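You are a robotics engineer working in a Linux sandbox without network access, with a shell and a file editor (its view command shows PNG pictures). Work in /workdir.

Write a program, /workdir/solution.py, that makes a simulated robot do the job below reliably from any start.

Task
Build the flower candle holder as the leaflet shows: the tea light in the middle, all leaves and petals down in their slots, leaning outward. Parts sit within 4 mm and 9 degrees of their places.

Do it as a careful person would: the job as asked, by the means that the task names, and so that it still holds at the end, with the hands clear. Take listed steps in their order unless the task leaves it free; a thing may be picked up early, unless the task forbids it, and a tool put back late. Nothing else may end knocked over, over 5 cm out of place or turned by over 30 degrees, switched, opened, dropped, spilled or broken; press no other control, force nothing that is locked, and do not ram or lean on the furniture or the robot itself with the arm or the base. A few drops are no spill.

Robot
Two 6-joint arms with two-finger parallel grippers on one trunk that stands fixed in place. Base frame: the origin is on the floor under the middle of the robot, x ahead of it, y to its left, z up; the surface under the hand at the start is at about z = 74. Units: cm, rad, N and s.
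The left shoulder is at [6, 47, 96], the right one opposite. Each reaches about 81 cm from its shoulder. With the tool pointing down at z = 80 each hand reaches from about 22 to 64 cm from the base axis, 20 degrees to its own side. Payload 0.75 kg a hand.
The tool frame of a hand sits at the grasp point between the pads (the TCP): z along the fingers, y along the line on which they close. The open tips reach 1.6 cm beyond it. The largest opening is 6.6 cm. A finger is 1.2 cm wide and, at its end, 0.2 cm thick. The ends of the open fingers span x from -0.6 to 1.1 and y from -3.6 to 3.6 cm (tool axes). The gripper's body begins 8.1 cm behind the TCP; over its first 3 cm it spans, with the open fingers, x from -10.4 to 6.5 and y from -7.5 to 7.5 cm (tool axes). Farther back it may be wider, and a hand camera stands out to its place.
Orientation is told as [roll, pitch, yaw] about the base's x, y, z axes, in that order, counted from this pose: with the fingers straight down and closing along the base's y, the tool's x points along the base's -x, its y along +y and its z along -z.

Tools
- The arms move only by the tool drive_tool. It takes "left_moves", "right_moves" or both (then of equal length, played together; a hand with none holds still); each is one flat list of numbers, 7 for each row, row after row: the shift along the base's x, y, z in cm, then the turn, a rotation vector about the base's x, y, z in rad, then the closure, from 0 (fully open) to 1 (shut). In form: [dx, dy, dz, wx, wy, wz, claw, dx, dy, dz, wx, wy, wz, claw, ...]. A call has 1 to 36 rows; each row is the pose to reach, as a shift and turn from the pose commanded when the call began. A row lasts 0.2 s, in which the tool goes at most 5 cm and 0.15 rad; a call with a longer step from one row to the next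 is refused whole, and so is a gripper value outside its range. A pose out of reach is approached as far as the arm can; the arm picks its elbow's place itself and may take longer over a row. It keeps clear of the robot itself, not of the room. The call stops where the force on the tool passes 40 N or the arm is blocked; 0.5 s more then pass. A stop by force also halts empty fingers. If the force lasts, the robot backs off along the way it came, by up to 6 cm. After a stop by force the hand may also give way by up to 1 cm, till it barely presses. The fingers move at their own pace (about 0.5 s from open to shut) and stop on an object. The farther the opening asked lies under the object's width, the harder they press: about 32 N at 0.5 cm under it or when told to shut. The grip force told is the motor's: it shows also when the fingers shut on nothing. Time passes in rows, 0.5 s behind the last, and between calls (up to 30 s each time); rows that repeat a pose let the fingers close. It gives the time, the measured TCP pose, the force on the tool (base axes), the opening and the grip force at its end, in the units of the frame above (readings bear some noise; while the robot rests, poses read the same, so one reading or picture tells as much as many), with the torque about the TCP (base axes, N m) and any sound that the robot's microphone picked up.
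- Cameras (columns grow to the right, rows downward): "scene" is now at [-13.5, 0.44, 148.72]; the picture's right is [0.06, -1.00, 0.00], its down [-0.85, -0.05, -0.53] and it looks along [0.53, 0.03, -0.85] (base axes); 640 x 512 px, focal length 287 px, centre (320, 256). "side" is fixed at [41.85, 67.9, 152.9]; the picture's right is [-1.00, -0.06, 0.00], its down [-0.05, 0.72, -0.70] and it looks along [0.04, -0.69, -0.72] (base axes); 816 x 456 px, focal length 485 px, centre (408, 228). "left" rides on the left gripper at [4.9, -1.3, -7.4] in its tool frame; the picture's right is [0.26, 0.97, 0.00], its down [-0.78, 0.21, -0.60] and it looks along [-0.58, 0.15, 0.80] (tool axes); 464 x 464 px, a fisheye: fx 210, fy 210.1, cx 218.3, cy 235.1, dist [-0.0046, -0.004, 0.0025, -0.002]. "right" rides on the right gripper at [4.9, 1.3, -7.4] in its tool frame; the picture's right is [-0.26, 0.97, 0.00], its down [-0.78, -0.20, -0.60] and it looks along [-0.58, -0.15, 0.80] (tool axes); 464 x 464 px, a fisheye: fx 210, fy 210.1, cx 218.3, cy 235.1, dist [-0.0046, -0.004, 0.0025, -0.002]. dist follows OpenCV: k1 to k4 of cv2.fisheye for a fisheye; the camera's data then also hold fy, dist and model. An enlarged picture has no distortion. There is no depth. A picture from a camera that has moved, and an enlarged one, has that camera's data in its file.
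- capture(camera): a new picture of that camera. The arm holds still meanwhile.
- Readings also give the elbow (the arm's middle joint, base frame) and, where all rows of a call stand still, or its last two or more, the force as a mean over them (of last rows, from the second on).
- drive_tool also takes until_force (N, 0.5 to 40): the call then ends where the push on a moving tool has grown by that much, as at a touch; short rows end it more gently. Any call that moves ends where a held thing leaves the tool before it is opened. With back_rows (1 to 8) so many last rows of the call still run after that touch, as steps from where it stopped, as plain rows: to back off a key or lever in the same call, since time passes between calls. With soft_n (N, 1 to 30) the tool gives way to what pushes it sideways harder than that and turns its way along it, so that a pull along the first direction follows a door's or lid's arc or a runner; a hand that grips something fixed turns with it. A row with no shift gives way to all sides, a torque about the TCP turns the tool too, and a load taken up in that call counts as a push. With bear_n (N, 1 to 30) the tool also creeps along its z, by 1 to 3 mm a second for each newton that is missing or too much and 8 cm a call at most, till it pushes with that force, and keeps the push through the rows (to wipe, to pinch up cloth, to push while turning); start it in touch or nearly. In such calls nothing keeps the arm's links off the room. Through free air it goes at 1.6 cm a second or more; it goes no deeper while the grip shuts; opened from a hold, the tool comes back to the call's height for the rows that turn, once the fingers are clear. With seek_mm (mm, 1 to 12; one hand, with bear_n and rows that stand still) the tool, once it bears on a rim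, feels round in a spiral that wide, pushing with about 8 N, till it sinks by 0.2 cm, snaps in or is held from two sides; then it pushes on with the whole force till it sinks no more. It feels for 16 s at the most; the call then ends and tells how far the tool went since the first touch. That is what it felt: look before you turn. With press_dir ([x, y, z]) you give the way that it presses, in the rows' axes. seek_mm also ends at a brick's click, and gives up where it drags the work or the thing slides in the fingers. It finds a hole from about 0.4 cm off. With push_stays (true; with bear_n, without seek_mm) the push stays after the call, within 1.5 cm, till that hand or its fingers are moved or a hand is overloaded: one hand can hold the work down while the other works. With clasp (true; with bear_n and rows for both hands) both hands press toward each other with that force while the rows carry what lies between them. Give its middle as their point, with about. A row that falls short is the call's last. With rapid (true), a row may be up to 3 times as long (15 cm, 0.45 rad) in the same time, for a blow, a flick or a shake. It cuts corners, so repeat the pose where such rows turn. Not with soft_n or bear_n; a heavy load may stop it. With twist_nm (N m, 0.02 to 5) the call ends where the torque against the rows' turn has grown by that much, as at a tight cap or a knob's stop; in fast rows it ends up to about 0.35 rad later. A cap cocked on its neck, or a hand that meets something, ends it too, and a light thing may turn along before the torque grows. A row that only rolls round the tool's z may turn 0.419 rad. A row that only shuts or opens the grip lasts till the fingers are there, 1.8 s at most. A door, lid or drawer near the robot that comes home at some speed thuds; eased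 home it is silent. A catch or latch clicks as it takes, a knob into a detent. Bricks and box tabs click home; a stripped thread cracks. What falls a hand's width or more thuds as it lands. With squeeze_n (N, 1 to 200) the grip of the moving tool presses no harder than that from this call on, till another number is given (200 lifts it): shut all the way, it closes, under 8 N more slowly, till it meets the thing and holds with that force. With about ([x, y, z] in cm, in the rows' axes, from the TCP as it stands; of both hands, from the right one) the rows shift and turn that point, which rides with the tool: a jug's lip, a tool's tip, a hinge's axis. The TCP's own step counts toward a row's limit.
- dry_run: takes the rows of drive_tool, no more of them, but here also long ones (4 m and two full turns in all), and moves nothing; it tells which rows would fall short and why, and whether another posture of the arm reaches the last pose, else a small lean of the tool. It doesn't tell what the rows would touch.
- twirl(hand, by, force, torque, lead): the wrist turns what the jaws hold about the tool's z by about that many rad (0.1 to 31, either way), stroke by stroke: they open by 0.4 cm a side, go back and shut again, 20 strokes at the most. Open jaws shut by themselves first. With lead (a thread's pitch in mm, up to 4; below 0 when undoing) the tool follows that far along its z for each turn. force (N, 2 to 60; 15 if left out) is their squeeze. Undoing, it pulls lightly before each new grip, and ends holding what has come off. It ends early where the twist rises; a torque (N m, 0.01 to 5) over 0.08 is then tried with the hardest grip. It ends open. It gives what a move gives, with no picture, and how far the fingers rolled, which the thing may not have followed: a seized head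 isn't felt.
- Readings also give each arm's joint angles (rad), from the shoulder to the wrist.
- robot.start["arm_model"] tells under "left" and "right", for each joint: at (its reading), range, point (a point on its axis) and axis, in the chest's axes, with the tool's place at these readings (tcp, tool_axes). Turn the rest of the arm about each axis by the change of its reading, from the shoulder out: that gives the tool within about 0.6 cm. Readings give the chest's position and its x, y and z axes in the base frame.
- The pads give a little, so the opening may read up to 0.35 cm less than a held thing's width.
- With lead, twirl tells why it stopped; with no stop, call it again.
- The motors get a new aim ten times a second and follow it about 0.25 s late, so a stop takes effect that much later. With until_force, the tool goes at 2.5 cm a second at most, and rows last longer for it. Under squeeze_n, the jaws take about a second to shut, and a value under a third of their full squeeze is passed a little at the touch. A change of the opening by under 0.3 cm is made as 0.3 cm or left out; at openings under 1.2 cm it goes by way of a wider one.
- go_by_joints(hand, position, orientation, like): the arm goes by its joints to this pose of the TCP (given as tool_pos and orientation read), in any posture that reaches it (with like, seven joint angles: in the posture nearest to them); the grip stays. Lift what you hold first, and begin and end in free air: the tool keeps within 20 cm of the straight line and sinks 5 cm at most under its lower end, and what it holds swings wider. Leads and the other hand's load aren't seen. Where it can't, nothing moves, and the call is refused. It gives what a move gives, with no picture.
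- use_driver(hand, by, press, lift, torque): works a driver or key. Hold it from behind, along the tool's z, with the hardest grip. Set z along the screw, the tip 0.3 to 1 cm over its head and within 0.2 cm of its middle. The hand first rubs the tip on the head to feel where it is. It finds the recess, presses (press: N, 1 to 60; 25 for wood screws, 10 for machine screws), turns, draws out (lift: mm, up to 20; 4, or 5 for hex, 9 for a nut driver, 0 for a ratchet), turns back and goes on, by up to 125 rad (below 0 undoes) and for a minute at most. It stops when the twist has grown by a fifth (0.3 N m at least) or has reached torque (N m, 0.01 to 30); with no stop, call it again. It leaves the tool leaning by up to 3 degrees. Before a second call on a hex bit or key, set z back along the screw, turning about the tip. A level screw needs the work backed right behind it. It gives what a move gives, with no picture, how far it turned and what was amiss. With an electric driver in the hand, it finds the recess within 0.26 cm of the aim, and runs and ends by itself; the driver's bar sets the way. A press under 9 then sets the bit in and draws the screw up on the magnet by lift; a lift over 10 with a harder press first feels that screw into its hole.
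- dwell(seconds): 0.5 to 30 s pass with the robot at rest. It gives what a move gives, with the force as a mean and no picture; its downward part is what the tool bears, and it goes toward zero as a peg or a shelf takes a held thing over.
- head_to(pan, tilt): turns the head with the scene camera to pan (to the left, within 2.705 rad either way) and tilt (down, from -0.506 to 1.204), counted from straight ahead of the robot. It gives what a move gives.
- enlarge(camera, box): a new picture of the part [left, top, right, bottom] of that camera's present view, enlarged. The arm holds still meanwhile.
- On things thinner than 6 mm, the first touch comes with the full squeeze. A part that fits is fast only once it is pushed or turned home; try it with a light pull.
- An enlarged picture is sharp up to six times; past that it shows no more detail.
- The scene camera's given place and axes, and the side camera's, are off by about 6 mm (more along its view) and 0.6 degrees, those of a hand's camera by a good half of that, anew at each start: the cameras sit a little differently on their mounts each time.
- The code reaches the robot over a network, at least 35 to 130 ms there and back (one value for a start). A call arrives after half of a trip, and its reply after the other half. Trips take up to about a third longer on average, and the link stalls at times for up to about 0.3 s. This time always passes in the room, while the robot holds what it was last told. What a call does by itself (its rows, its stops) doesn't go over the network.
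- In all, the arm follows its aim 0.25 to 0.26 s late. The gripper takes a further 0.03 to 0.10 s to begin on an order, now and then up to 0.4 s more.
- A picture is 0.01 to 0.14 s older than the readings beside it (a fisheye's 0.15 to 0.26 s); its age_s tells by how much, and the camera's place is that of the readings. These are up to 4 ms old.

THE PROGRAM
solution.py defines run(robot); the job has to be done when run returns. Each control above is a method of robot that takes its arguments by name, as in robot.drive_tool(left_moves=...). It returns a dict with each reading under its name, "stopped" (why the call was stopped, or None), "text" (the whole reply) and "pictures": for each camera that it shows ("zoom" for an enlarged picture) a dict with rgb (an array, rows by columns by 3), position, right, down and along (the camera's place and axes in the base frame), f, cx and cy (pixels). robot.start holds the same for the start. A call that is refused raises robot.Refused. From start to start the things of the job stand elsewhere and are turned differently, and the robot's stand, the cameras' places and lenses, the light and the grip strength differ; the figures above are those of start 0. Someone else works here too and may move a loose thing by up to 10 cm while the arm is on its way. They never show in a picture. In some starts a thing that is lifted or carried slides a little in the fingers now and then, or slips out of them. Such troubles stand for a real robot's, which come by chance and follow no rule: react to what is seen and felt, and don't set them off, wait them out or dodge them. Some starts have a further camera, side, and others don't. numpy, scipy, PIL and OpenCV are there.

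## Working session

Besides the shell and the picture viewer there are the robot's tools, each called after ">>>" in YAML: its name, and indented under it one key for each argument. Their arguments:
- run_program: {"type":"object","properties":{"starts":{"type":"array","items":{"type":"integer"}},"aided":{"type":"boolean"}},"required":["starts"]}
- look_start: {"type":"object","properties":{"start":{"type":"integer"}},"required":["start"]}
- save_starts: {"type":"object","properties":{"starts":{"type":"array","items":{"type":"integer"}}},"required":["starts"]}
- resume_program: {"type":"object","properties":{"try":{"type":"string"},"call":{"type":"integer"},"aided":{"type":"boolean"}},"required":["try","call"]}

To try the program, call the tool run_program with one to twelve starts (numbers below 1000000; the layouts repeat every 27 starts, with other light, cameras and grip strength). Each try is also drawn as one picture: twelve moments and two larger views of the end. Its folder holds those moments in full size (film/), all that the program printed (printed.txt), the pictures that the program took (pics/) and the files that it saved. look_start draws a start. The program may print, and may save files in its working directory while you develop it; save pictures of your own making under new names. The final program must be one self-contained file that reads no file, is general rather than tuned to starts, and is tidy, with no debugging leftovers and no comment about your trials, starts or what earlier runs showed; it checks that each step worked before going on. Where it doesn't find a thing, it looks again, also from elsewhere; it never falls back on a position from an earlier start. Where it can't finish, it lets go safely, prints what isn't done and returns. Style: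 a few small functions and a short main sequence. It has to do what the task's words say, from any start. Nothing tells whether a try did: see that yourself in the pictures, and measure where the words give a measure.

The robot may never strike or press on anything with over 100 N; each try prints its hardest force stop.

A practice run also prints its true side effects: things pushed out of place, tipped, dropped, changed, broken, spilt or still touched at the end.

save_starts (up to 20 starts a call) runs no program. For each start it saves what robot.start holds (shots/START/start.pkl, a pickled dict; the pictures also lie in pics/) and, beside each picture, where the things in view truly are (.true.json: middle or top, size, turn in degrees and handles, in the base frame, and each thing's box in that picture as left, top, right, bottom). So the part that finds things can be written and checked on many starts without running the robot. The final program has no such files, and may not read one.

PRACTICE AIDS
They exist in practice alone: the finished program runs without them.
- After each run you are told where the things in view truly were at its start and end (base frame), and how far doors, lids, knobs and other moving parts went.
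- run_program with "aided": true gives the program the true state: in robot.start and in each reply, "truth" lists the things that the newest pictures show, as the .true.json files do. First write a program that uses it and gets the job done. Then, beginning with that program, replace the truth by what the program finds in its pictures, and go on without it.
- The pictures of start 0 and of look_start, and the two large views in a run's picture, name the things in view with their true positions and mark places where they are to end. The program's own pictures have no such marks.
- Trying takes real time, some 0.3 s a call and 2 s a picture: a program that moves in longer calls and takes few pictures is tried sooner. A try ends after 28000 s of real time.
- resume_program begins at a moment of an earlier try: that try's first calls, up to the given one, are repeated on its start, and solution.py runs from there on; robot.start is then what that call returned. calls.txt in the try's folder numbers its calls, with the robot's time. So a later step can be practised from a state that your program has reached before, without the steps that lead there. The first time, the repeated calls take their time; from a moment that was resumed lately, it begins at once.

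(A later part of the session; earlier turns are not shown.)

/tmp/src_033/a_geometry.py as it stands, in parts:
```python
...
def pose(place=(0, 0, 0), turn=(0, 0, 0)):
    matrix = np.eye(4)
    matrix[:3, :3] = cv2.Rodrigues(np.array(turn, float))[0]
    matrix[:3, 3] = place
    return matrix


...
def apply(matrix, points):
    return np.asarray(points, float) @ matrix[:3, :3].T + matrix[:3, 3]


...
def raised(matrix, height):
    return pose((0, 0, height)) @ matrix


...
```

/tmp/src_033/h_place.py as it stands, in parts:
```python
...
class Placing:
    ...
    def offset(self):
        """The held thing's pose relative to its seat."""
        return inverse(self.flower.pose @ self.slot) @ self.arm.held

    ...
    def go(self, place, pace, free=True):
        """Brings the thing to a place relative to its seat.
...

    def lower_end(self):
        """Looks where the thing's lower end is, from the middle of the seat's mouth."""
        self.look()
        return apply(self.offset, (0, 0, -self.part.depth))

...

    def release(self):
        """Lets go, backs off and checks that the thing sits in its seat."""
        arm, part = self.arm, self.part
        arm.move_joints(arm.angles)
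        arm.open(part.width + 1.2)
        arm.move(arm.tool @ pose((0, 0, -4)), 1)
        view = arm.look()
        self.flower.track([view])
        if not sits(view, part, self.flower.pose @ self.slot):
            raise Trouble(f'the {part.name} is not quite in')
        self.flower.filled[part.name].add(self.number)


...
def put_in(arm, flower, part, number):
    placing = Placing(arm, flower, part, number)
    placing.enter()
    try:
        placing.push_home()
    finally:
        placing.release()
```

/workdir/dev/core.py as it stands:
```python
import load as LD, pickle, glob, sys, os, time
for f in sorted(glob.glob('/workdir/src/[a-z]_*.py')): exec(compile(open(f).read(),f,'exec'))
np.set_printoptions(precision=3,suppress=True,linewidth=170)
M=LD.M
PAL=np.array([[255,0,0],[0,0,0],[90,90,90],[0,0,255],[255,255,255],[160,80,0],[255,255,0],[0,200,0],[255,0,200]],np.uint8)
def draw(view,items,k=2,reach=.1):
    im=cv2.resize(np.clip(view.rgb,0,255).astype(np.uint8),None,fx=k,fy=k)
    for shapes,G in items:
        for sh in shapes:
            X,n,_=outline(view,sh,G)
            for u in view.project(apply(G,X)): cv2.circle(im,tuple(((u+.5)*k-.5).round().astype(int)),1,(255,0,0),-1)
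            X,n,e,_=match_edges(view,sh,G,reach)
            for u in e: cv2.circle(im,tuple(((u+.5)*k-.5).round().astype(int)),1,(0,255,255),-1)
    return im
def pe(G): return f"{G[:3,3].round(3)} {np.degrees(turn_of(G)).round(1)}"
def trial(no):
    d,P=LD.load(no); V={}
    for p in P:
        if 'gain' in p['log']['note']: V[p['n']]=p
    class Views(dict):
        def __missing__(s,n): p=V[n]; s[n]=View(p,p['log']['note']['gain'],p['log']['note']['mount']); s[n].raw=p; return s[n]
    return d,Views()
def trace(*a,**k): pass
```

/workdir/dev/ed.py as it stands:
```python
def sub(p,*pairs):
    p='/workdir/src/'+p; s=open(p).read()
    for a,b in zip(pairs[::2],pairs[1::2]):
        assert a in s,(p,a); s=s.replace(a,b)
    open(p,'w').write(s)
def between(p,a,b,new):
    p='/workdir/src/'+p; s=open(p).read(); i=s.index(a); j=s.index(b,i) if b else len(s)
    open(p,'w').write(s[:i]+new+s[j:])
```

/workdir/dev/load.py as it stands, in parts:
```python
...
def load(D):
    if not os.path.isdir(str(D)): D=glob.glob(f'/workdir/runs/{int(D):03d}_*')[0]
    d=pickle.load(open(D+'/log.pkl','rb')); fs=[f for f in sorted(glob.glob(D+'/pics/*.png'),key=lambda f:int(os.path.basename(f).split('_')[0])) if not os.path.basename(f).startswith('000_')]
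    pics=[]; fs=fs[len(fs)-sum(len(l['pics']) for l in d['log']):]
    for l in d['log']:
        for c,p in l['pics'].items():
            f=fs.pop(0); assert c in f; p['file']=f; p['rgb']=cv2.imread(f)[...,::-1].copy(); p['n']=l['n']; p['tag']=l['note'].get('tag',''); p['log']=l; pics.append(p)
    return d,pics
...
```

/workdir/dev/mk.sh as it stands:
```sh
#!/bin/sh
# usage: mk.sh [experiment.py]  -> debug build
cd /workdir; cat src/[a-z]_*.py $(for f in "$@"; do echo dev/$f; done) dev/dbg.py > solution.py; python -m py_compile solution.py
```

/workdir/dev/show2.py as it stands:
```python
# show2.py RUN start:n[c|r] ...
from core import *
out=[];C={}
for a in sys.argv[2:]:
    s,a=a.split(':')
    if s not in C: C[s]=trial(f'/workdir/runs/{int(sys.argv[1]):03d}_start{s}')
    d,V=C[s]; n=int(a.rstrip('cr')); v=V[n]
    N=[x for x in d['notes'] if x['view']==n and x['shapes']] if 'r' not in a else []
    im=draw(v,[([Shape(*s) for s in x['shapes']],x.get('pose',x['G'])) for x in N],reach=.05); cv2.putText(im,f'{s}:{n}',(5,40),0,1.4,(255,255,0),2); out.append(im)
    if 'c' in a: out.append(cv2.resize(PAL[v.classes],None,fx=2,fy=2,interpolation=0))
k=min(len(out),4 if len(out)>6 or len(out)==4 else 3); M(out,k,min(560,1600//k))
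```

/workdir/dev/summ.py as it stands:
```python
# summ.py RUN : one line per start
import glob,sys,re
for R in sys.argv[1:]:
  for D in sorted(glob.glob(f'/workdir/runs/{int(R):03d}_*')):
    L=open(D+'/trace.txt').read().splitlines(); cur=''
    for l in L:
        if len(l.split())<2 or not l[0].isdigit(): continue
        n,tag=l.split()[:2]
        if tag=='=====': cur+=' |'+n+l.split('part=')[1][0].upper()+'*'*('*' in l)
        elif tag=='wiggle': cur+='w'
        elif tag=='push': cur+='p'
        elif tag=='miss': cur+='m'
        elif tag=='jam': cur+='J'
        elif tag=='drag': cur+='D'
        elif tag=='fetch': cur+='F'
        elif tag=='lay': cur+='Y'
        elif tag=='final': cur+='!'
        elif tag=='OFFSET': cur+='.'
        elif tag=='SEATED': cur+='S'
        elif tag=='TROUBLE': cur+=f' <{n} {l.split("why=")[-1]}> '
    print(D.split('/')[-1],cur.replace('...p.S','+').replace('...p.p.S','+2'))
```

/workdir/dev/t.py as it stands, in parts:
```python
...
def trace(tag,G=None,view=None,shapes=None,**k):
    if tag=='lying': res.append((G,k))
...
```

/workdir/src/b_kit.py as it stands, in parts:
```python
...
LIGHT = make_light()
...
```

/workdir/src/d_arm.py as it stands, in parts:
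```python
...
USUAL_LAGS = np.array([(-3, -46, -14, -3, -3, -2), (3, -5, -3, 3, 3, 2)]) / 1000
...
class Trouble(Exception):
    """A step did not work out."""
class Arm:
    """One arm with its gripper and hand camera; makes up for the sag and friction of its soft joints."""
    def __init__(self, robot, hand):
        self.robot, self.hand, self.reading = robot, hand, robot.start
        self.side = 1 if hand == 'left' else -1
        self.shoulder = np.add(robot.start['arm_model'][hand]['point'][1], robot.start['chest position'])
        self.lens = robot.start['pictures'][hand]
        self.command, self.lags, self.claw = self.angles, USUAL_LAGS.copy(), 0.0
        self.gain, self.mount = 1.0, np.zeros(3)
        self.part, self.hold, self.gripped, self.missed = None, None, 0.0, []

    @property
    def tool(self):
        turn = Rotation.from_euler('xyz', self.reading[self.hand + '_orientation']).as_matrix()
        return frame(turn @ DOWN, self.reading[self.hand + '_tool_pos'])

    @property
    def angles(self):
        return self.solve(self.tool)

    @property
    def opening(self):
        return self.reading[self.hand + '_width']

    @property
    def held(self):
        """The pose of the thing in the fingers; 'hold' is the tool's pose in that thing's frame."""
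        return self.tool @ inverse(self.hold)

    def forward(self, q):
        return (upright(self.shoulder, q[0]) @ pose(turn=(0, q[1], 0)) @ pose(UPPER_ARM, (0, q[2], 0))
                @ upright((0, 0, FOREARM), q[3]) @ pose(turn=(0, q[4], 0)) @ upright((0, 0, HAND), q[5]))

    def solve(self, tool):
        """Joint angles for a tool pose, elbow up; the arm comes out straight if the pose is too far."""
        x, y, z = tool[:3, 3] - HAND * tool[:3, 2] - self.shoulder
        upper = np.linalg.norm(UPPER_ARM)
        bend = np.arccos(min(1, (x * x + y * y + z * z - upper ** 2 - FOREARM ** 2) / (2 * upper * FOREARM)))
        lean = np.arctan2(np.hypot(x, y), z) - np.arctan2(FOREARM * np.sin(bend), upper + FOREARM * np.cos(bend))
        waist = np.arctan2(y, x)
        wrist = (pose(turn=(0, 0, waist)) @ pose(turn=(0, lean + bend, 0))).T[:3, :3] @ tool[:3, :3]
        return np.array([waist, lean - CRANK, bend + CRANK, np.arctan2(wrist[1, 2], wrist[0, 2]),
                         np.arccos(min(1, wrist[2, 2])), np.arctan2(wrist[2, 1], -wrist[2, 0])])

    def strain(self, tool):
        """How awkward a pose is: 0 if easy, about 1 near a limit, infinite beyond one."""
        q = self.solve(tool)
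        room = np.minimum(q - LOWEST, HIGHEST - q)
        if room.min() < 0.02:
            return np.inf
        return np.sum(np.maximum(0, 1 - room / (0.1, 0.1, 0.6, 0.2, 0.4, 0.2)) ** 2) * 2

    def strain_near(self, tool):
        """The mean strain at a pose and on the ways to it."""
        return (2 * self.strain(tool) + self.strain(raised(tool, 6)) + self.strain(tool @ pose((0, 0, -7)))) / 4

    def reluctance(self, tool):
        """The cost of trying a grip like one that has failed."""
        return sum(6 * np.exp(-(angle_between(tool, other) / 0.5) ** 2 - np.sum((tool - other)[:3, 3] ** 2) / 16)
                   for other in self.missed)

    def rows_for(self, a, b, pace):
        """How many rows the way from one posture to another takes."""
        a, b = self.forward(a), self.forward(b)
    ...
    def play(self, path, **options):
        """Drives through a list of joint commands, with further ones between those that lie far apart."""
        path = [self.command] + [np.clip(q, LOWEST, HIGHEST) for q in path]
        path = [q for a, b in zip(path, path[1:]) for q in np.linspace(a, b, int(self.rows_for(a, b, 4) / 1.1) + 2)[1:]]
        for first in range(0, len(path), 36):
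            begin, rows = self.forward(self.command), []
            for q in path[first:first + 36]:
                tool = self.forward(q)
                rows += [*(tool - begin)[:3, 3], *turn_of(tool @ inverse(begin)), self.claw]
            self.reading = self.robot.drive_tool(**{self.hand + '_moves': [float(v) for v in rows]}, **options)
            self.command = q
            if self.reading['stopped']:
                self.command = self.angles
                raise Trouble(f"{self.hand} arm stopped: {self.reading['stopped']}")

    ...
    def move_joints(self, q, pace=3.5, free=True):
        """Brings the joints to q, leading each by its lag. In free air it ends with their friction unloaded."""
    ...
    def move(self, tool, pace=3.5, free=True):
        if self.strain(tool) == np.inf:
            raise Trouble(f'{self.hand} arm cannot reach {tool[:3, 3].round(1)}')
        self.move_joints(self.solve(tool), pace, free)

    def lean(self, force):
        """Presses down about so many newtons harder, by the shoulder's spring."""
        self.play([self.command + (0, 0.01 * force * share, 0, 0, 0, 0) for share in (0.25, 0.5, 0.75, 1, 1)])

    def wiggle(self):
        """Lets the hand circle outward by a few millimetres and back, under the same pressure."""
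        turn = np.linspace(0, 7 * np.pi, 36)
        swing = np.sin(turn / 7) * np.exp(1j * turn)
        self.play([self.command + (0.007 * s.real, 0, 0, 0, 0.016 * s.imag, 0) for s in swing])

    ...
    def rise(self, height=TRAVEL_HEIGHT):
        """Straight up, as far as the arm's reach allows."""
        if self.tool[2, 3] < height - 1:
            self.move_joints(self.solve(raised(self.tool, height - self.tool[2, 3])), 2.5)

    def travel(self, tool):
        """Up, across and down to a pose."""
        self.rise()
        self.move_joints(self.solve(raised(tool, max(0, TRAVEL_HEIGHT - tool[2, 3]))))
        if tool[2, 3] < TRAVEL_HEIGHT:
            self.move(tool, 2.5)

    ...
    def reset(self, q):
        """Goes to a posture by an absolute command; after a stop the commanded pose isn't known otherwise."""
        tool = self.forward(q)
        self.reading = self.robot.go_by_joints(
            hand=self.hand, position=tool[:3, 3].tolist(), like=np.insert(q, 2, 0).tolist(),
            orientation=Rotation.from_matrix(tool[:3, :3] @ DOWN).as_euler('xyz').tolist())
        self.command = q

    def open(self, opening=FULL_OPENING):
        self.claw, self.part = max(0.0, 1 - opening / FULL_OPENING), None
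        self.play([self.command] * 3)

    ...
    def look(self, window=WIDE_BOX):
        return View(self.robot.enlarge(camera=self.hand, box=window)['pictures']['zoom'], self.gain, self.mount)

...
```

```bash
cd /workdir/dev; cat > _e.py <<'E'
from ed import *
sub('d_arm.py',"""            self.command = q
            if self.reading['stopped']:""","""            self.command, self.adrift = q, self.adrift or 'out of reach' in self.reading['text']
            if self.reading['stopped']:""",
"self.command, self.lags, self.claw = self.angles, USUAL_LAGS.copy(), 0.0","self.command, self.adrift, self.lags, self.claw = self.angles, False, USUAL_LAGS.copy(), 0.0",
"""        self.rise()
        self.move_joints(""","""        self.rise()
        if self.adrift:
            self.reset(self.command)
        self.move_joints(""",
'''        """Goes to a posture by an absolute command; after a stop the commanded pose isn't known otherwise."""
        tool = self.forward(q)
''','''        """Goes to a posture by an absolute command; after a move that fell short, the commanded pose is unknown."""
        tool, self.adrift = self.forward(q), False
''')
between('h_place.py','    def lower_end','    def release','''    @property
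    def lower_end(self):
        """Where the thing's lower end is, from the middle of the seat's mouth."""
        return apply(self.offset, (0, 0, -self.part.depth - self.slot[2, 3])) + (0, 0, self.slot[2, 3])

    @property
    def entered(self):
        return self.lower_end[2] < -0.3

    def enter(self):
        """Feels for the seat with light touches, aiming off by what they miss, till the lower end is in."""
        depth, lead = self.part.depth, np.array([0.03, 0.0])
        self.go((*lead, depth + 1.5), 1)
        self.look()
        for _ in range(8):
            self.go((*lead, depth + 0.7), 0.5)
            self.look()
            self.go((*lead, depth - 0.45), 0.3, free=False)
            self.look()
            lead = (lead - 0.5 * self.lower_end[:2]).clip(-0.25, 0.25)
            if not self.entered and np.hypot(*self.lower_end[:2]) < 0.16:
                trace('wiggle')
                self.arm.lean(0.6)
                self.arm.wiggle()
                self.look()
            if self.entered:
                return
            trace('miss')
            self.arm.move(raised(self.arm.tool, 0.6), 0.5)
        raise Trouble(f'the {self.part.name} does not go in')

    def push_home(self):
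        for force in (1,) if self.part is LIGHT else (1, 2.5, 4):
            trace('push', None, force=force)
            self.go((0, 0, 0), 0.3, free=False)
            self.arm.lean(force)
            if force > 2:
                self.arm.wiggle()
            self.look()
            if not self.entered:
                raise Trouble(f'the {self.part.name} has come out again')
            if self.offset[2, 3] < 0.12:
                return

''')
sub('h_place.py',"return apply(self.offset, (0, 0, -self.part.depth - self.slot[2, 3])) + (0, 0, self.slot[2, 3])","return apply(self.offset, (0, 0, -self.part.depth))",
"        arm.move(arm.tool @ pose((0, 0, -4)), 1)","        arm.move_joints(arm.solve(arm.tool @ pose((0, 0, -4))), 1)",
"""    finally:
        placing.release()""","""    finally:
        if placing.entered:
            placing.release()""")
E
python _e.py; grep -c "out of reach" ../runs/031_start2/calls.txt; python - <<'E'
import pickle
d=pickle.load(open('/workdir/runs/033_start13/log.pkl','rb'))
print(sum('out of reach' in l['reply']['text'] for l in d['log']), {k for l in d['log'] for k in l['reply']})
E
```

```text
0
0 {'4.82 times; it has an f, cx and cy of its own', 'left_elbow', 'left_mean force', "left joints allow a turn about the tool's z of", '5.52 times; it has an f, cx and cy of its own', 'right_finger_force', '5.18 times; it has an f, cx and cy of its own', 'chest position', 'stops so far', 'text', '6.83 times; it has an f, cx and cy of its own', '5.39 times; it has an f, cx and cy of its own', '4.90 times; it has an f, cx and cy of its own', 'clock', '4.80 times; it has an f, cx and cy of its own', '4.77 times; it has an f, cx and cy of its own', 'right_joint angles', '5.56 times; it has an f, cx and cy of its own', '1.88 times; it has an f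, cx and cy of its own', 'right_elbow', '5.40 times; it has an f, cx and cy of its own', 'right_mean force', '5.06 times; it has an f, cx and cy of its own', '4.84 times; it has an f, cx and cy of its own', 'right_torque', 'left_finger_force', "right joints allow a turn about the tool's z of", '4.93 times; it has an f, cx and cy of its own', '4.33 times; it has an f, cx and cy of its own', '4.92 times; it has an f, cx and cy of its own', 'right_orientation', '5.03 times; it has an f, cx and cy of its own', '5.53 times; it has an f, cx and cy of its own', '4.94 times; it has an f, cx and cy of its own', '5.17 times; it has an f, cx and cy of its own', '5.16 times; it has an f, cx and cy of its own', '4.96 times; it has an f, cx and cy of its own', '5.44 times; it has an f, cx and cy of its own', 'stopped in row 7 (left hand)', '5.41 times; it has an f, cx and cy of its own', 'heard', 'truth', '5.35 times; it has an f, cx and cy of its own', '1.65 times; it has an f, cx and cy of its own', 'left_joint angles', 'chest axes', 'left_tool_pos', 'right_tool_pos', '4.37 times; it has an f, cx and cy of its own', 'left_width', '4.32 times; it has an f, cx and cy of its own', '4.91 times; it has an f, cx and cy of its own', 'left_orientation', '1.10 times; it has an f, cx and cy of its own', 'right_width', '4.88 times; it has an f, cx and cy of its own', 'head pan, tilt', 'stopped', '4.74 times; it has an f, cx and cy of its own', '6.86 times; it has an f, cx and cy of its own', 'left_force', 'right_force', 'left_torque'}
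```

```bash
cd /workdir/dev; sh mk.sh; rm -rf /tmp/src_038; cp -r ../src /tmp/src_038
```

```text
(no output)
```

>>> run_program:
  starts: [16,17,18,19,20,21,22,23]
  aided: true

```text
start 16: the program ran to its end; ended at 759 s after 522 calls; force stops 0; side effects: none; picture: runs/038_start16/film.png
truly, at the start (base frame, cm): flower base middle [54.9, -0.8, 75.2], turned -87.0 degrees; yellow tea light middle [37.1, 10.9, 74.7], turned -79.0 degrees; clay leaf middle [48.0, 39.5, 77.0], turned -125.0 degrees; clay leaf middle [43.4, 33.0, 77.0], turned -125.0 degrees; clay leaf middle [38.7, 26.4, 77.0], turned -125.0 degrees; clay leaf middle [53.0, 31.1, 77.0], turned -125.0 degrees; clay leaf middle [48.4, 24.5, 77.0], turned -125.0 degrees; clay petal middle [43.0, -15.9, 77.8], turned -87.0 degrees; clay petal middle [43.3, -23.9, 77.9], turned -87.0 degrees; clay petal middle [43.7, -31.9, 77.8], turned -87.0 degrees; clay petal middle [52.1, -19.5, 77.8], turned -87.0 degrees; clay petal middle [52.5, -27.5, 77.8], turned -87.0 degrees; leaf stand middle [45.2, 31.7, 74.9], turned -125.0 degrees; petal stand middle [45.7, -23.8, 74.9], turned -87.0 degrees; leaflet middle [76.7, 27.4, 87.3], turned -90.0 degrees
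truly, at the end (base frame, cm): flower base middle [34.0, 0.3, 75.2], turned -83.0 degrees; yellow tea light middle [34.0, 0.2, 76.4], turned -80.0 degrees; clay leaf middle [32.6, -6.8, 77.6], turned 169.0 degrees; clay leaf middle [39.2, 5.1, 77.6], turned -47.0 degrees; clay leaf middle [31.0, 6.8, 77.6], turned 25.0 degrees; clay leaf middle [40.2, -3.2, 77.6], turned -119.0 degrees; clay leaf middle [26.9, -0.6, 77.6], turned 97.0 degrees; clay petal middle [39.2, 0.9, 78.4], turned -83.0 degrees; clay petal middle [29.4, 2.8, 78.5], turned 61.0 degrees; clay petal middle [30.2, -3.3, 78.5], turned 133.0 degrees; clay petal middle [36.2, -4.5, 78.5], turned -155.0 degrees; clay petal middle [34.9, 5.4, 78.5], turned -11.0 degrees; leaf stand middle [45.2, 31.6, 74.9], turned -125.0 degrees; petal stand middle [45.6, -23.9, 74.9], turned -88.0 degrees
calls 522 pictures 193 clock [758.6] cpu 33

start 17: the program ran to its end; ended at 724 s after 452 calls; force stops 0; side effects: none; picture: runs/038_start17/film.png
truly, at the start (base frame, cm): flower base middle [53.2, 2.0, 75.2], turned -94.0 degrees; yellow tea light middle [39.7, 10.3, 74.7], turned -90.0 degrees; clay leaf middle [37.6, 36.5, 77.0], turned -95.0 degrees; clay leaf middle [36.8, 28.5, 77.0], turned -95.0 degrees; clay leaf middle [36.1, 20.6, 77.0], turned -95.0 degrees; clay leaf middle [46.2, 31.7, 77.0], turned -95.0 degrees; clay leaf middle [45.4, 23.7, 77.0], turned -95.0 degrees; clay petal middle [47.7, -17.1, 77.8], turned -129.0 degrees; clay petal middle [42.7, -23.3, 77.9], turned -129.0 degrees; clay petal middle [37.6, -29.5, 77.8], turned -129.0 degrees; clay petal middle [52.2, -25.8, 77.8], turned -129.0 degrees; clay petal middle [47.1, -32.0, 77.8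], turned -129.0 degrees; leaf stand middle [39.1, 28.3, 74.9], turned -95.0 degrees; petal stand middle [44.5, -24.7, 74.9], turned -129.0 degrees; leaflet middle [66.9, 41.9, 87.3], turned -106.0 degrees
truly, at the end (base frame, cm): flower base middle [53.2, 2.0, 75.2], turned -94.0 degrees; yellow tea light middle [50.7, 26.8, 75.9], turned 163.0 degrees; clay leaf middle [37.6, 36.5, 77.0], turned -95.0 degrees; clay leaf middle [36.8, 28.5, 77.0], turned -95.0 degrees; clay leaf middle [36.1, 20.6, 77.0], turned -95.0 degrees; clay leaf middle [46.2, 31.7, 77.0], turned -95.0 degrees; clay leaf middle [45.4, 23.7, 77.0], turned -95.0 degrees; clay petal middle [47.7, -17.1, 77.8], turned -129.0 degrees; clay petal middle [42.7, -23.3, 77.9], turned -129.0 degrees; clay petal middle [37.6, -29.5, 77.8], turned -129.0 degrees; clay petal middle [52.2, -25.8, 77.8], turned -129.0 degrees; clay petal middle [47.1, -32.0, 77.8], turned -129.0 degrees; leaf stand middle [39.1, 28.3, 74.9], turned -95.0 degrees; petal stand middle [44.5, -24.7, 74.9], turned -129.0 degrees; leaflet middle [69.2, 40.5, 87.3], turned -100.0 degrees
33 !! [] stopped in row 11 (left hand): the held thing left the tool; the commanded pose is now the measured one
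Not finished. Empty seats: {'tea light': 1, 'leaf': 5, 'petal': 5}
calls 452 pictures 109 clock [723.8] cpu 26

start 18: the program ran to its end; ended at 740 s after 528 calls; force stops 0; side effects: none; picture: runs/038_start18/film.png
truly, at the start (base frame, cm): flower base middle [52.3, -3.6, 75.2], turned -80.0 degrees; yellow tea light middle [49.3, 13.3, 74.7], turned -105.0 degrees; clay leaf middle [53.8, 38.4, 77.0], turned -114.0 degrees; clay leaf middle [50.5, 31.2, 77.0], turned -114.0 degrees; clay leaf middle [47.2, 23.9, 77.0], turned -114.0 degrees; clay leaf middle [60.4, 31.1, 77.0], turned -114.0 degrees; clay leaf middle [57.1, 23.8, 77.0], turned -114.0 degrees; clay petal middle [41.4, -17.4, 77.8], turned -105.0 degrees; clay petal middle [39.4, -25.2, 77.9], turned -105.0 degrees; clay petal middle [37.3, -32.9, 77.8], turned -105.0 degrees; clay petal middle [49.1, -23.6, 77.8], turned -105.0 degrees; clay petal middle [47.0, -31.3, 77.8], turned -105.0 degrees; leaf stand middle [52.6, 30.2, 74.9], turned -114.0 degrees; petal stand middle [41.6, -25.8, 74.9], turned -105.0 degrees; leaflet middle [79.4, 24.7, 87.3], turned -96.0 degrees
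truly, at the end (base frame, cm): flower base middle [34.0, -0.5, 75.2], turned -79.0 degrees; yellow tea light middle [34.0, -0.5, 76.4], turned -127.0 degrees; clay leaf middle [33.1, -7.6, 77.6], turned 173.0 degrees; clay leaf middle [27.0, -1.9, 77.6], turned 101.0 degrees; clay leaf middle [30.6, 5.8, 77.6], turned 29.0 degrees; clay leaf middle [38.9, 4.7, 77.6], turned -43.0 degrees; clay leaf middle [40.5, -3.6, 77.6], turned -115.0 degrees; clay petal middle [34.6, 4.7, 78.5], turned -7.0 degrees; clay petal middle [39.2, 0.4, 78.4], turned -79.0 degrees; clay petal middle [30.4, -4.3, 78.5], turned 137.0 degrees; clay petal middle [36.5, -5.1, 78.5], turned -151.0 degrees; clay petal middle [29.3, 1.7, 78.5], turned 65.0 degrees; petal stand middle [41.8, -25.8, 74.9], turned -104.0 degrees; leaf stand middle [52.8, 30.1, 74.9], turned -115.0 degrees
calls 528 pictures 195 clock [740.0] cpu 33

start 19: the program ran to its end; ended at 705 s after 505 calls; force stops 0; side effects: none; picture: runs/038_start19/film.png
truly, at the start (base frame, cm): flower base middle [47.5, -2.7, 75.2], turned -109.0 degrees; yellow tea light middle [33.2, 0.3, 74.7], turned -79.0 degrees; clay leaf middle [54.7, 39.6, 77.0], turned -104.0 degrees; clay leaf middle [52.7, 31.8, 77.0], turned -104.0 degrees; clay leaf middle [50.8, 24.1, 77.0], turned -104.0 degrees; clay leaf middle [62.4, 33.5, 77.0], turned -104.0 degrees; clay leaf middle [60.5, 25.7, 77.0], turned -104.0 degrees; clay petal middle [43.7, -18.4, 77.8], turned -98.0 degrees; clay petal middle [42.5, -26.3, 77.9], turned -98.0 degrees; clay petal middle [41.4, -34.2, 77.8], turned -98.0 degrees; clay petal middle [52.0, -23.6, 77.8], turned -98.0 degrees; clay petal middle [50.9, -31.5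, 77.8], turned -98.0 degrees; petal stand middle [44.9, -26.7, 74.9], turned -98.0 degrees; leaf stand middle [54.9, 31.3, 74.9], turned -104.0 degrees
truly, at the end (base frame, cm): flower base middle [33.3, 0.1, 75.2], turned -103.0 degrees; yellow tea light middle [33.4, 0.1, 76.4], turned -75.0 degrees; clay leaf middle [29.7, -6.1, 77.6], turned 149.0 degrees; clay leaf middle [32.7, 7.2, 77.6], turned 5.0 degrees; clay leaf middle [39.9, 3.0, 77.6], turned -67.0 degrees; clay leaf middle [26.3, 1.6, 77.6], turned 77.0 degrees; clay leaf middle [38.1, -5.3, 77.6], turned -139.0 degrees; clay petal middle [36.0, 4.6, 78.5], turned -31.0 degrees; clay petal middle [38.4, -1.0, 78.4], turned -103.0 degrees; clay petal middle [33.8, -5.1, 78.5], turned -175.0 degrees; clay petal middle [28.5, -2.0, 78.5], turned 113.0 degrees; clay petal middle [29.9, 4.0, 78.5], turned 41.0 degrees; petal stand middle [44.9, -26.5, 74.9], turned -98.0 degrees; leaf stand middle [55.0, 31.3, 74.9], turned -105.0 degrees
calls 505 pictures 186 clock [705.5] cpu 31

start 20: the program ran to its end; ended at 750 s after 515 calls; force stops 0; side effects: none; picture: runs/038_start20/film.png
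truly, at the start (base frame, cm): flower base middle [46.3, -0.6, 75.2], turned -70.0 degrees; yellow tea light middle [43.6, 18.0, 74.7], turned -120.0 degrees; clay leaf middle [52.2, 37.3, 77.0], turned -91.0 degrees; clay leaf middle [52.1, 29.3, 77.0], turned -91.0 degrees; clay leaf middle [52.0, 21.3, 77.0], turned -91.0 degrees; clay leaf middle [61.2, 33.1, 77.0], turned -91.0 degrees; clay leaf middle [61.0, 25.1, 77.0], turned -91.0 degrees; clay petal middle [51.3, -17.8, 77.8], turned -97.0 degrees; clay petal middle [50.4, -25.8, 77.9], turned -97.0 degrees; clay petal middle [49.5, -33.7, 77.8], turned -97.0 degrees; clay petal middle [59.8, -22.8, 77.8], turned -97.0 degrees; clay petal middle [58.9, -30.8, 77.8], turned -97.0 degrees; leaf stand middle [54.3, 29.2, 74.9], turned -91.0 degrees; petal stand middle [52.7, -26.0, 74.9], turned -97.0 degrees; leaflet middle [76.7, 20.8, 87.3], turned -87.0 degrees
truly, at the end (base frame, cm): flower base middle [33.7, 0.0, 75.2], turned -68.0 degrees; yellow tea light middle [33.8, -0.1, 76.4], turned -141.0 degrees; clay leaf middle [40.7, -1.8, 77.6], turned -104.0 degrees; clay leaf middle [34.2, -7.2, 77.6], turned -176.0 degrees; clay leaf middle [27.1, -2.7, 77.6], turned 112.0 degrees; clay leaf middle [29.2, 5.5, 77.6], turned 40.0 degrees; clay leaf middle [37.5, 6.0, 77.6], turned -32.0 degrees; clay petal middle [28.6, 1.2, 78.5], turned 76.0 degrees; clay petal middle [33.4, 5.2, 78.5], turned 4.0 degrees; clay petal middle [38.6, 1.9, 78.4], turned -68.0 degrees; clay petal middle [30.9, -4.5, 78.5], turned 148.0 degrees; clay petal middle [37.1, -4.0, 78.5], turned -140.0 degrees; leaf stand middle [54.5, 29.1, 74.9], turned -91.0 degrees; petal stand middle [52.6, -26.1, 74.9], turned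 -97.0 degrees
calls 515 pictures 191 clock [749.9] cpu 33

start 21: the program ran to its end; ended at 761 s after 548 calls; force stops 0; side effects: none; picture: runs/038_start21/film.png
truly, at the start (base frame, cm): flower base middle [46.8, -1.6, 75.2], turned -110.0 degrees; yellow tea light middle [46.2, 11.1, 74.7], turned -105.0 degrees; clay leaf middle [51.4, 39.3, 77.0], turned -108.0 degrees; clay leaf middle [49.0, 31.7, 77.0], turned -108.0 degrees; clay leaf middle [46.5, 24.1, 77.0], turned -108.0 degrees; clay leaf middle [58.8, 32.7, 77.0], turned -108.0 degrees; clay leaf middle [56.3, 25.1, 77.0], turned -108.0 degrees; clay petal middle [37.6, -26.5, 77.8], turned -55.0 degrees; clay petal middle [42.2, -33.1, 77.9], turned -55.0 degrees; clay petal middle [46.8, -39.6, 77.8], turned -55.0 degrees; clay petal middle [47.2, -24.6, 77.8], turned -55.0 degrees; clay petal middle [51.8, -31.2, 77.8], turned -55.0 degrees; petal stand middle [44.1, -31.7, 74.9], turned -55.0 degrees; leaf stand middle [51.1, 31.0, 74.9], turned -108.0 degrees
truly, at the end (base frame, cm): flower base middle [34.1, -0.3, 75.2], turned -106.0 degrees; yellow tea light middle [34.1, -0.3, 76.4], turned -115.0 degrees; clay leaf middle [33.8, 6.9, 77.6], turned 2.0 degrees; clay leaf middle [30.1, -6.2, 77.6], turned 146.0 degrees; clay leaf middle [40.8, 2.2, 77.6], turned -70.0 degrees; clay leaf middle [27.2, 1.7, 77.6], turned 74.0 degrees; clay leaf middle [38.5, -5.9, 77.6], turned -142.0 degrees; clay petal middle [29.2, -2.1, 78.5], turned 110.0 degrees; clay petal middle [34.3, -5.5, 78.5], turned -178.0 degrees; clay petal middle [39.1, -1.7, 78.4], turned -106.0 degrees; clay petal middle [30.8, 3.9, 78.5], turned 38.0 degrees; clay petal middle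 [37.0, 4.1, 78.5], turned -34.0 degrees; petal stand middle [44.1, -31.6, 74.9], turned -55.0 degrees; leaf stand middle [51.3, 30.8, 74.9], turned -108.0 degrees
calls 548 pictures 210 clock [760.5] cpu 34

start 22: the program ran to its end; ended at 5872 s after 3204 calls; force stops 0; side effects: none; picture: runs/038_start22/film.png
truly, at the start (base frame, cm): flower base middle [50.5, -3.5, 75.2], turned -72.0 degrees; yellow tea light middle [33.6, 0.7, 74.7], turned -83.0 degrees; clay leaf middle [41.9, 36.2, 77.0], turned -109.0 degrees; clay leaf middle [39.3, 28.6, 77.0], turned -109.0 degrees; clay leaf middle [36.7, 21.0, 77.0], turned -109.0 degrees; clay leaf middle [49.1, 29.5, 77.0], turned -109.0 degrees; clay leaf middle [46.5, 21.9, 77.0], turned -109.0 degrees; clay petal middle [53.7, -19.4, 77.8], turned -59.0 degrees; clay petal middle [57.8, -26.3, 77.9], turned -59.0 degrees; clay petal middle [61.9, -33.1, 77.8], turned -59.0 degrees; clay petal middle [63.4, -18.2, 77.8], turned -59.0 degrees; clay petal middle [67.5, -25.1, 77.8], turned -59.0 degrees; leaf stand middle [41.4, 27.9, 74.9], turned -109.0 degrees
truly, at the end (base frame, cm): flower base middle [35.4, -0.9, 75.2], turned -73.0 degrees; yellow tea light middle [35.4, -0.9, 76.4], turned -74.0 degrees; clay leaf middle [31.3, 5.0, 77.6], turned 35.0 degrees; clay leaf middle [39.7, 4.8, 77.6], turned -37.0 degrees; clay leaf middle [28.5, -3.0, 77.6], turned 107.0 degrees; clay leaf middle [42.1, -3.2, 77.6], turned -109.0 degrees; clay leaf middle [35.2, -8.1, 77.6], turned 179.0 degrees; clay petal middle [38.4, -5.2, 78.5], turned -145.0 degrees; clay petal middle [30.4, 0.8, 78.5], turned 71.0 degrees; clay petal middle [41.5, -29.2, 74.2], turned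 56.0 degrees; clay petal middle [35.5, 4.3, 78.5], turned -1.0 degrees; clay petal middle [40.4, 0.6, 78.4], turned -73.0 degrees; leaf stand middle [41.4, 27.9, 74.9], turned -109.0 degrees; petal stand middle [60.0, -25.1, 74.9], turned -60.0 degrees
61 !! [] stopped in row 18 (left hand): the held thing left the tool; the commanded pose is now the measured one
437 !! [] stopped in row 10 (right hand): the held thing left the tool; the commanded pose is now the measured one
1558 !! [] stopped in row 6 (right hand): the held thing left the tool; the commanded pose is now the measured one
1728 !! [] stopped in row 10 (right hand): the held thing left the tool; the commanded pose is now the measured one
Not finished. Empty seats: {'tea light': 0, 'leaf': 0, 'petal': 1}
calls 3204 pictures 654 clock [5872.1] cpu 701

start 23: the program ran to its end; ended at 738 s after 516 calls; force stops 0; side effects: none; picture: runs/038_start23/film.png
truly, at the start (base frame, cm): flower base middle [53.2, -0.1, 75.2], turned -43.0 degrees; yellow tea light middle [36.1, -0.9, 74.7], turned -97.0 degrees; clay leaf middle [35.3, 34.9, 77.0], turned -67.0 degrees; clay leaf middle [38.5, 27.6, 77.0], turned -67.0 degrees; clay leaf middle [41.7, 20.2, 77.0], turned -67.0 degrees; clay leaf middle [45.2, 34.8, 77.0], turned -67.0 degrees; clay leaf middle [48.4, 27.5, 77.0], turned -67.0 degrees; clay petal middle [50.7, -18.5, 77.8], turned -88.0 degrees; clay petal middle [51.0, -26.5, 77.9], turned -88.0 degrees; clay petal middle [51.3, -34.5, 77.8], turned -88.0 degrees; clay petal middle [59.8, -22.2, 77.8], turned -88.0 degrees; clay petal middle [60.1, -30.2, 77.8], turned -88.0 degrees; leaf stand middle [40.6, 28.5, 74.9], turned -67.0 degrees
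truly, at the end (base frame, cm): flower base middle [33.9, 0.0, 75.2], turned -40.0 degrees; yellow tea light middle [33.9, -0.1, 76.4], turned -101.0 degrees; clay leaf middle [34.3, 7.1, 77.6], turned -4.0 degrees; clay leaf middle [29.3, -5.5, 77.6], turned 140.0 degrees; clay leaf middle [40.8, 1.7, 77.6], turned -76.0 degrees; clay leaf middle [27.2, 2.6, 77.6], turned 68.0 degrees; clay leaf middle [37.7, -6.1, 77.6], turned -148.0 degrees; clay petal middle [31.1, 4.4, 78.5], turned 32.0 degrees; clay petal middle [37.2, 4.0, 78.4], turned -40.0 degrees; clay petal middle [38.7, -2.0, 78.5], turned -112.0 degrees; clay petal middle [33.5, -5.3, 78.5], turned 176.0 degrees; clay petal middle [28.8, -1.3, 78.5], turned 104.0 degrees; leaf stand middle [40.7, 28.4, 74.9], turned -68.0 degrees; petal stand middle [53.4, -26.3, 74.9], turned -87.0 degrees
calls 516 pictures 190 clock [737.5] cpu 31
```

```bash
cd /workdir/dev; python summ.py 38 | cut -c1-900; grep -E "survey|lying" ../runs/038_start17/trace.txt | cut -c1-150 | head -12; grep -c TROUBLE ../runs/038_start17/trace.txt;  python show2.py 38 17:39c 2>&1 | tail -1
```

```text
038_start16  |20T*D+ |89L...w.p.S |134L+ |173L+ |212L+ |251L...w.p.S |294P...m..w.p.S |344P+ |383P...m..w.p.S |435P+ |476P...w.p.S!!!
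038_start17  |20T* <33 left arm stopped: stopped in row 11 (left hand): the held thing left the tool; the command>  |58T*F <64 the tea light is not where it was>  |89T*F <95 the tea light is not where it was>  <112 no tea light is in view>  <128 no tea light is in view>  <144 no tea light is in view>  <160 no tea light is in view>  <176 no tea light is in view>  <192 no tea light is in view>  <208 no tea light is in view>  <224 no tea light is in view>  <240 no tea light is in view>  <256 no tea light is in view>  <272 no tea light is in view>  <288 no tea light is in view>  <304 no tea light is in view>  <320 no tea light is in view>  <336 no tea light is in view>  <352 no tea light is in view>  <368 no tea light is in view>  <384 no tea light is in view>  <400 no tea light is in view>  <416 no tea light is in view>  <432 no tea light is in view>  <448 no tea light is in view> 
038_start18  |20T*D...w.p.S |90L+ |132L+ |175L+ |218L+ |257L+ |300P+ |341P+ |384P...w.p.S |431P...m..p.S |481P+!!!
038_start19  |20T*D+ |84L+ |125L+ |168L+ |207L+ |248L+ |287P...w.p.S |330P+ |369P+ |410P...w.p.S |455P...m..p.S!!!
038_start20  |20T*D...w.p.S |88L+ |127L+ |166L+ |205L+ |244L+ |285P+ |326P+ |365P...m..p.S |411P+ |450P...m..w.m..w.p.S!!!
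038_start21  |20T*D...m..m..m..p.S |105L...w.p.S |148L+ |191L+ |230L+ |271L+ |310P...w.p.S |355P...m..p.S |403P...m..w.p.S |455PJ+ |496P...m..p.S!!!
038_start22  |20T*D <61 left arm stopped: stopped in row 18 (left hand): the held thing left the tool; the command>  |71T*+ |113L+ |156L+ |197L+ |241L+ |280L...m..m..p.S |333P+ |376P+ |419P <437 right arm stopped: stopped in row 10 (right hand): the held thing left the tool; the comma>  |455P*F <463 the petal is not where it was>  <486 no petal at [ 67. -29.]>  <519 no petal at [ 67. -29.]>  <552 no petal at [ 67. -29.]>  |569P+ |623PJ+ |679P*FY |724P*FY |757P*FY |790P*FY <818 the petal does not come to lie right>  |828P*FY |861P*FY |894P*FY |927P*FY <952 the petal does not come to lie right>  |962P*FY |992P*FY |1026P*FY |1058P*FY <1086 the petal does not come to lie right>  |1107P*FY |1139P*FY |1172P*FY |1205P*FY <1235 the petal does not come to lie right>  |1251P*FY |1283P*FY |1316P*FY |1349P*FY <1378 the petal does not come to lie right>  |1399P*FY |1432P*FY |1466P*FY |1498P*FY <1528 
038_start23  |20T*D...w.p.S |92L+ |135L...w.p.S |180L...w.p.S |225L+ |265L...w.p.S |310P+ |351P...w.p.S |396P+ |435P+ |474P+!!!
16 survey  base=[53.25  1.5  76.4 ] stock=[0, 5, 5] strays=[[[40.0, 10.0]], 0, 0]
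20 lying [40.03 11.16 75.64] [ 1.8 -2.3 80. ] share=1.00 tilt=2.72 roll=-0.09 low=73.90
39 survey  base=[53.25  1.5  76.4 ] stock=[0, 5, 5] strays=[0, 0, 0]
40 survey  base=[53.25  1.5  76.4 ] stock=[0, 5, 5] strays=[0, 0, 0]
45 survey  base=[51.5  4.  76.4] stock=[0, 5, 4] strays=[0, 0, [[35.0, -26.0]]]
50 survey  base=[54.25 -2.   76.4 ] stock=[0, 2, 5] strays=[[[55.0, 21.0]], [[40.0, 20.0], [50.0, 22.0]], [[62.0, 28.0]]]
54 lying [50.69 20.08 76.05] [ 104.1   37.9 -104.1] share=0.00 tilt=90.00 roll=0.00 low=74.15
58 lying [51.45 26.63 76.96] [ 88.8  61.  -81.4] share=0.92 tilt=94.98 roll=-0.04 low=75.07
70 survey  base=[53.25  1.5  76.4 ] stock=[0, 5, 5] strays=[0, 0, 0]
71 survey  base=[53.25  1.5  76.4 ] stock=[0, 5, 5] strays=[0, 0, 0]
76 survey  base=[51.5  4.  76.4] stock=[0, 5, 4] strays=[0, 0, [[35.0, -26.0]]]
81 survey  base=[54.25 -2.   76.4 ] stock=[0, 4, 5] strays=[[[55.0, 21.0]], 0, [[63.0, 26.0]]]
25
```

```bash
cd /workdir/dev; grep -v -E "flower|track|held|OFFSET|down|laying|snap|loose" ../runs/038_start22/trace.txt | awk '$1>=440 && $1<=470 || $1>=670 && $1<=800' | cut -c1-160; grep -E "^(5[0-9]|6[0-4]) " ../runs/038_start17/trace.txt | cut -c1-150; python - <<'E'
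import pickle
d=pickle.load(open('/workdir/runs/038_start17/log.pkl','rb'))
print([t for t in d['log'][38]['reply']['truth'] if 'light' in t['name']])
d=pickle.load(open('/workdir/runs/038_start22/log.pkl','rb'))
for n in (455,679,724,757): print(n,[(t['centre'],t['tilt']) for t in d['log'][n-1]['reply']['truth'] if 'petal' in t['name'] and t.get('tilt',0)>10])
E
python show2.py 38 17:39r 17:58 17:64 22:455 22:463 22:679 22:724 22:757 2>&1 | tail -1
```

```text
443 survey  base=[35.5 -0.5 76.4] stock=[0, 0, 2] strays=[0, 0, [[67.0, -29.0]]]
447 lying [ 63.74 -30.91  75.85] [-26.3  20.5  52.5] share=0.35 tilt=32.17 roll=-13.07 low=74.53
451 lying [ 63.18 -32.51  77.26] [33.1 54.8 90.8] share=0.38 tilt=56.75 roll=55.72 low=75.97
455 lying [ 63.15 -29.45  77.93] [-78.8  38.9  -6. ] share=0.56 tilt=87.80 roll=-67.40 low=74.92
455 =====  part=petal* cost=14.24 number=None ready=False hand=right
455 fetch 
461 plan  cost=69.44 hand=right width=1.60 lean=35.00 slope=44.52 roll=24.00 flip=True crowd=63.33
463 TROUBLE  why=the petal is not where it was
470 survey  base=[35.5 -0.5 76.4] stock=[0, 0, 2] strays=[0, 0, [[67.0, -29.0]]]
670 survey  base=[36.75 -1.25 76.4 ] stock=[0, 0, 0] strays=[0, 0, 0]
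675 survey  base=[36.75 -3.   76.4 ] stock=[0, 0, 0] strays=[0, 0, 0]
679 lying [ 62.72 -32.23  77.43] [-129.   -77.   -54.9] share=0.93 tilt=135.34 roll=2.54 low=75.59
679 =====  part=petal* cost=12.89 number=None ready=False hand=right
679 fetch 
684 plan  cost=24.11 hand=right width=1.60 lean=139.00 slope=29.07 roll=0.00 flip=False crowd=14.71
692 grip [ 0.16 -0.16 -0.09] [-0.4 -0.  -0.5]
693 shut  width=1.51
693 out  shift=[ 1.   -1.73  0.  ] cost=1.43 straight=1.86
695 lay [ 46. -40.  74.] [  0.   0. 105.] lean=139.00 steps=10 first=67.00 last=43.00 rest=0
724 lying [ 49.23 -44.42  75.08] [-56.6  41.9  93.4] share=0.95 tilt=61.76 roll=-0.90 low=73.77
724 =====  part=petal* cost=4.00 number=None ready=True hand=right
724 fetch 
729 plan  cost=0.01 hand=right width=5.00 lean=3.00 slope=3.13 roll=0.00 flip=False crowd=0
735 grip [-0.14 -0.02 -0.06] [ 0.1  0.1 -0.1]
736 shut  width=4.81
736 out  shift=[0. 0. 0.] cost=0.00 straight=0.00
737 lay [ 46. -40.  74.] [ 0.  0. 30.] lean=2.93 steps=1 first=2.93 last=2.93 rest=0
757 lying [ 42.48 -42.68  74.78] [-18.7  56.   25.7] share=0.94 tilt=58.53 roll=-3.72 low=73.86
757 =====  part=petal* cost=4.01 number=None ready=True hand=right
757 fetch 
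762 plan  cost=0.01 hand=right width=5.00 lean=3.00 slope=4.22 roll=0.00 flip=False crowd=0
768 grip [-0.01  0.14  0.03] [ 0.3 -0.4 -0.6]
769 shut  width=4.83
769 out  shift=[0. 0. 0.] cost=0.00 straight=0.00
770 lay [ 46. -40.  74.] [ 0.  0. 30.] lean=3.45 steps=1 first=3.45 last=3.45 rest=0
790 lying [ 42.15 -42.53  74.81] [-18.5  56.   26.1] share=0.96 tilt=58.42 roll=-3.38 low=73.89
790 =====  part=petal* cost=4.01 number=None ready=True hand=right
790 fetch 
795 plan  cost=0.01 hand=right width=5.00 lean=3.00 slope=4.24 roll=0.00 flip=False crowd=0
50 survey  base=[54.25 -2.   76.4 ] stock=[0, 2, 5] strays=[[[55.0, 21.0]], [[40.0, 20.0], [50.0, 22.0]], [[62.0, 28.0]]]
54 lying [50.69 20.08 76.05] [ 104.1   37.9 -104.1] share=0.00 tilt=90.00 roll=0.00 low=74.15
58 lying [51.45 26.63 76.96] [ 88.8  61.  -81.4] share=0.92 tilt=94.98 roll=-0.04 low=75.07
58 =====  part=tea light* cost=10.28 number=None ready=False hand=left
58 fetch 
64   flower [53.43 -1.84 76.41] [ 0.6 -0.2 -9.4] share=0.20 moved=[-0.82  0.16  0.01]
64 loose [51.52 28.13 75.22] [ 88.8  61.  -81.4] share=0.00 moved=[ 0.07  1.51 -1.74]
64 TROUBLE  why=the tea light is not where it was
[{'name': 'yellow tea light', 'centre': [50.7, 26.8, 75.9], 'size': [3.8, 3.8, 1.5], 'yaw': 163.0, 'tilt': 90, 'foot_top_z': [73.5, 78.3]}]
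455 [([64.7, -29.3, 77.8], 102)]
679 [([64.1, -29.9, 77.3], 133)]
724 [([48.1, -41.8, 74.2], 58)]
757 [([44.7, -41.1, 74.2], 58)]
```

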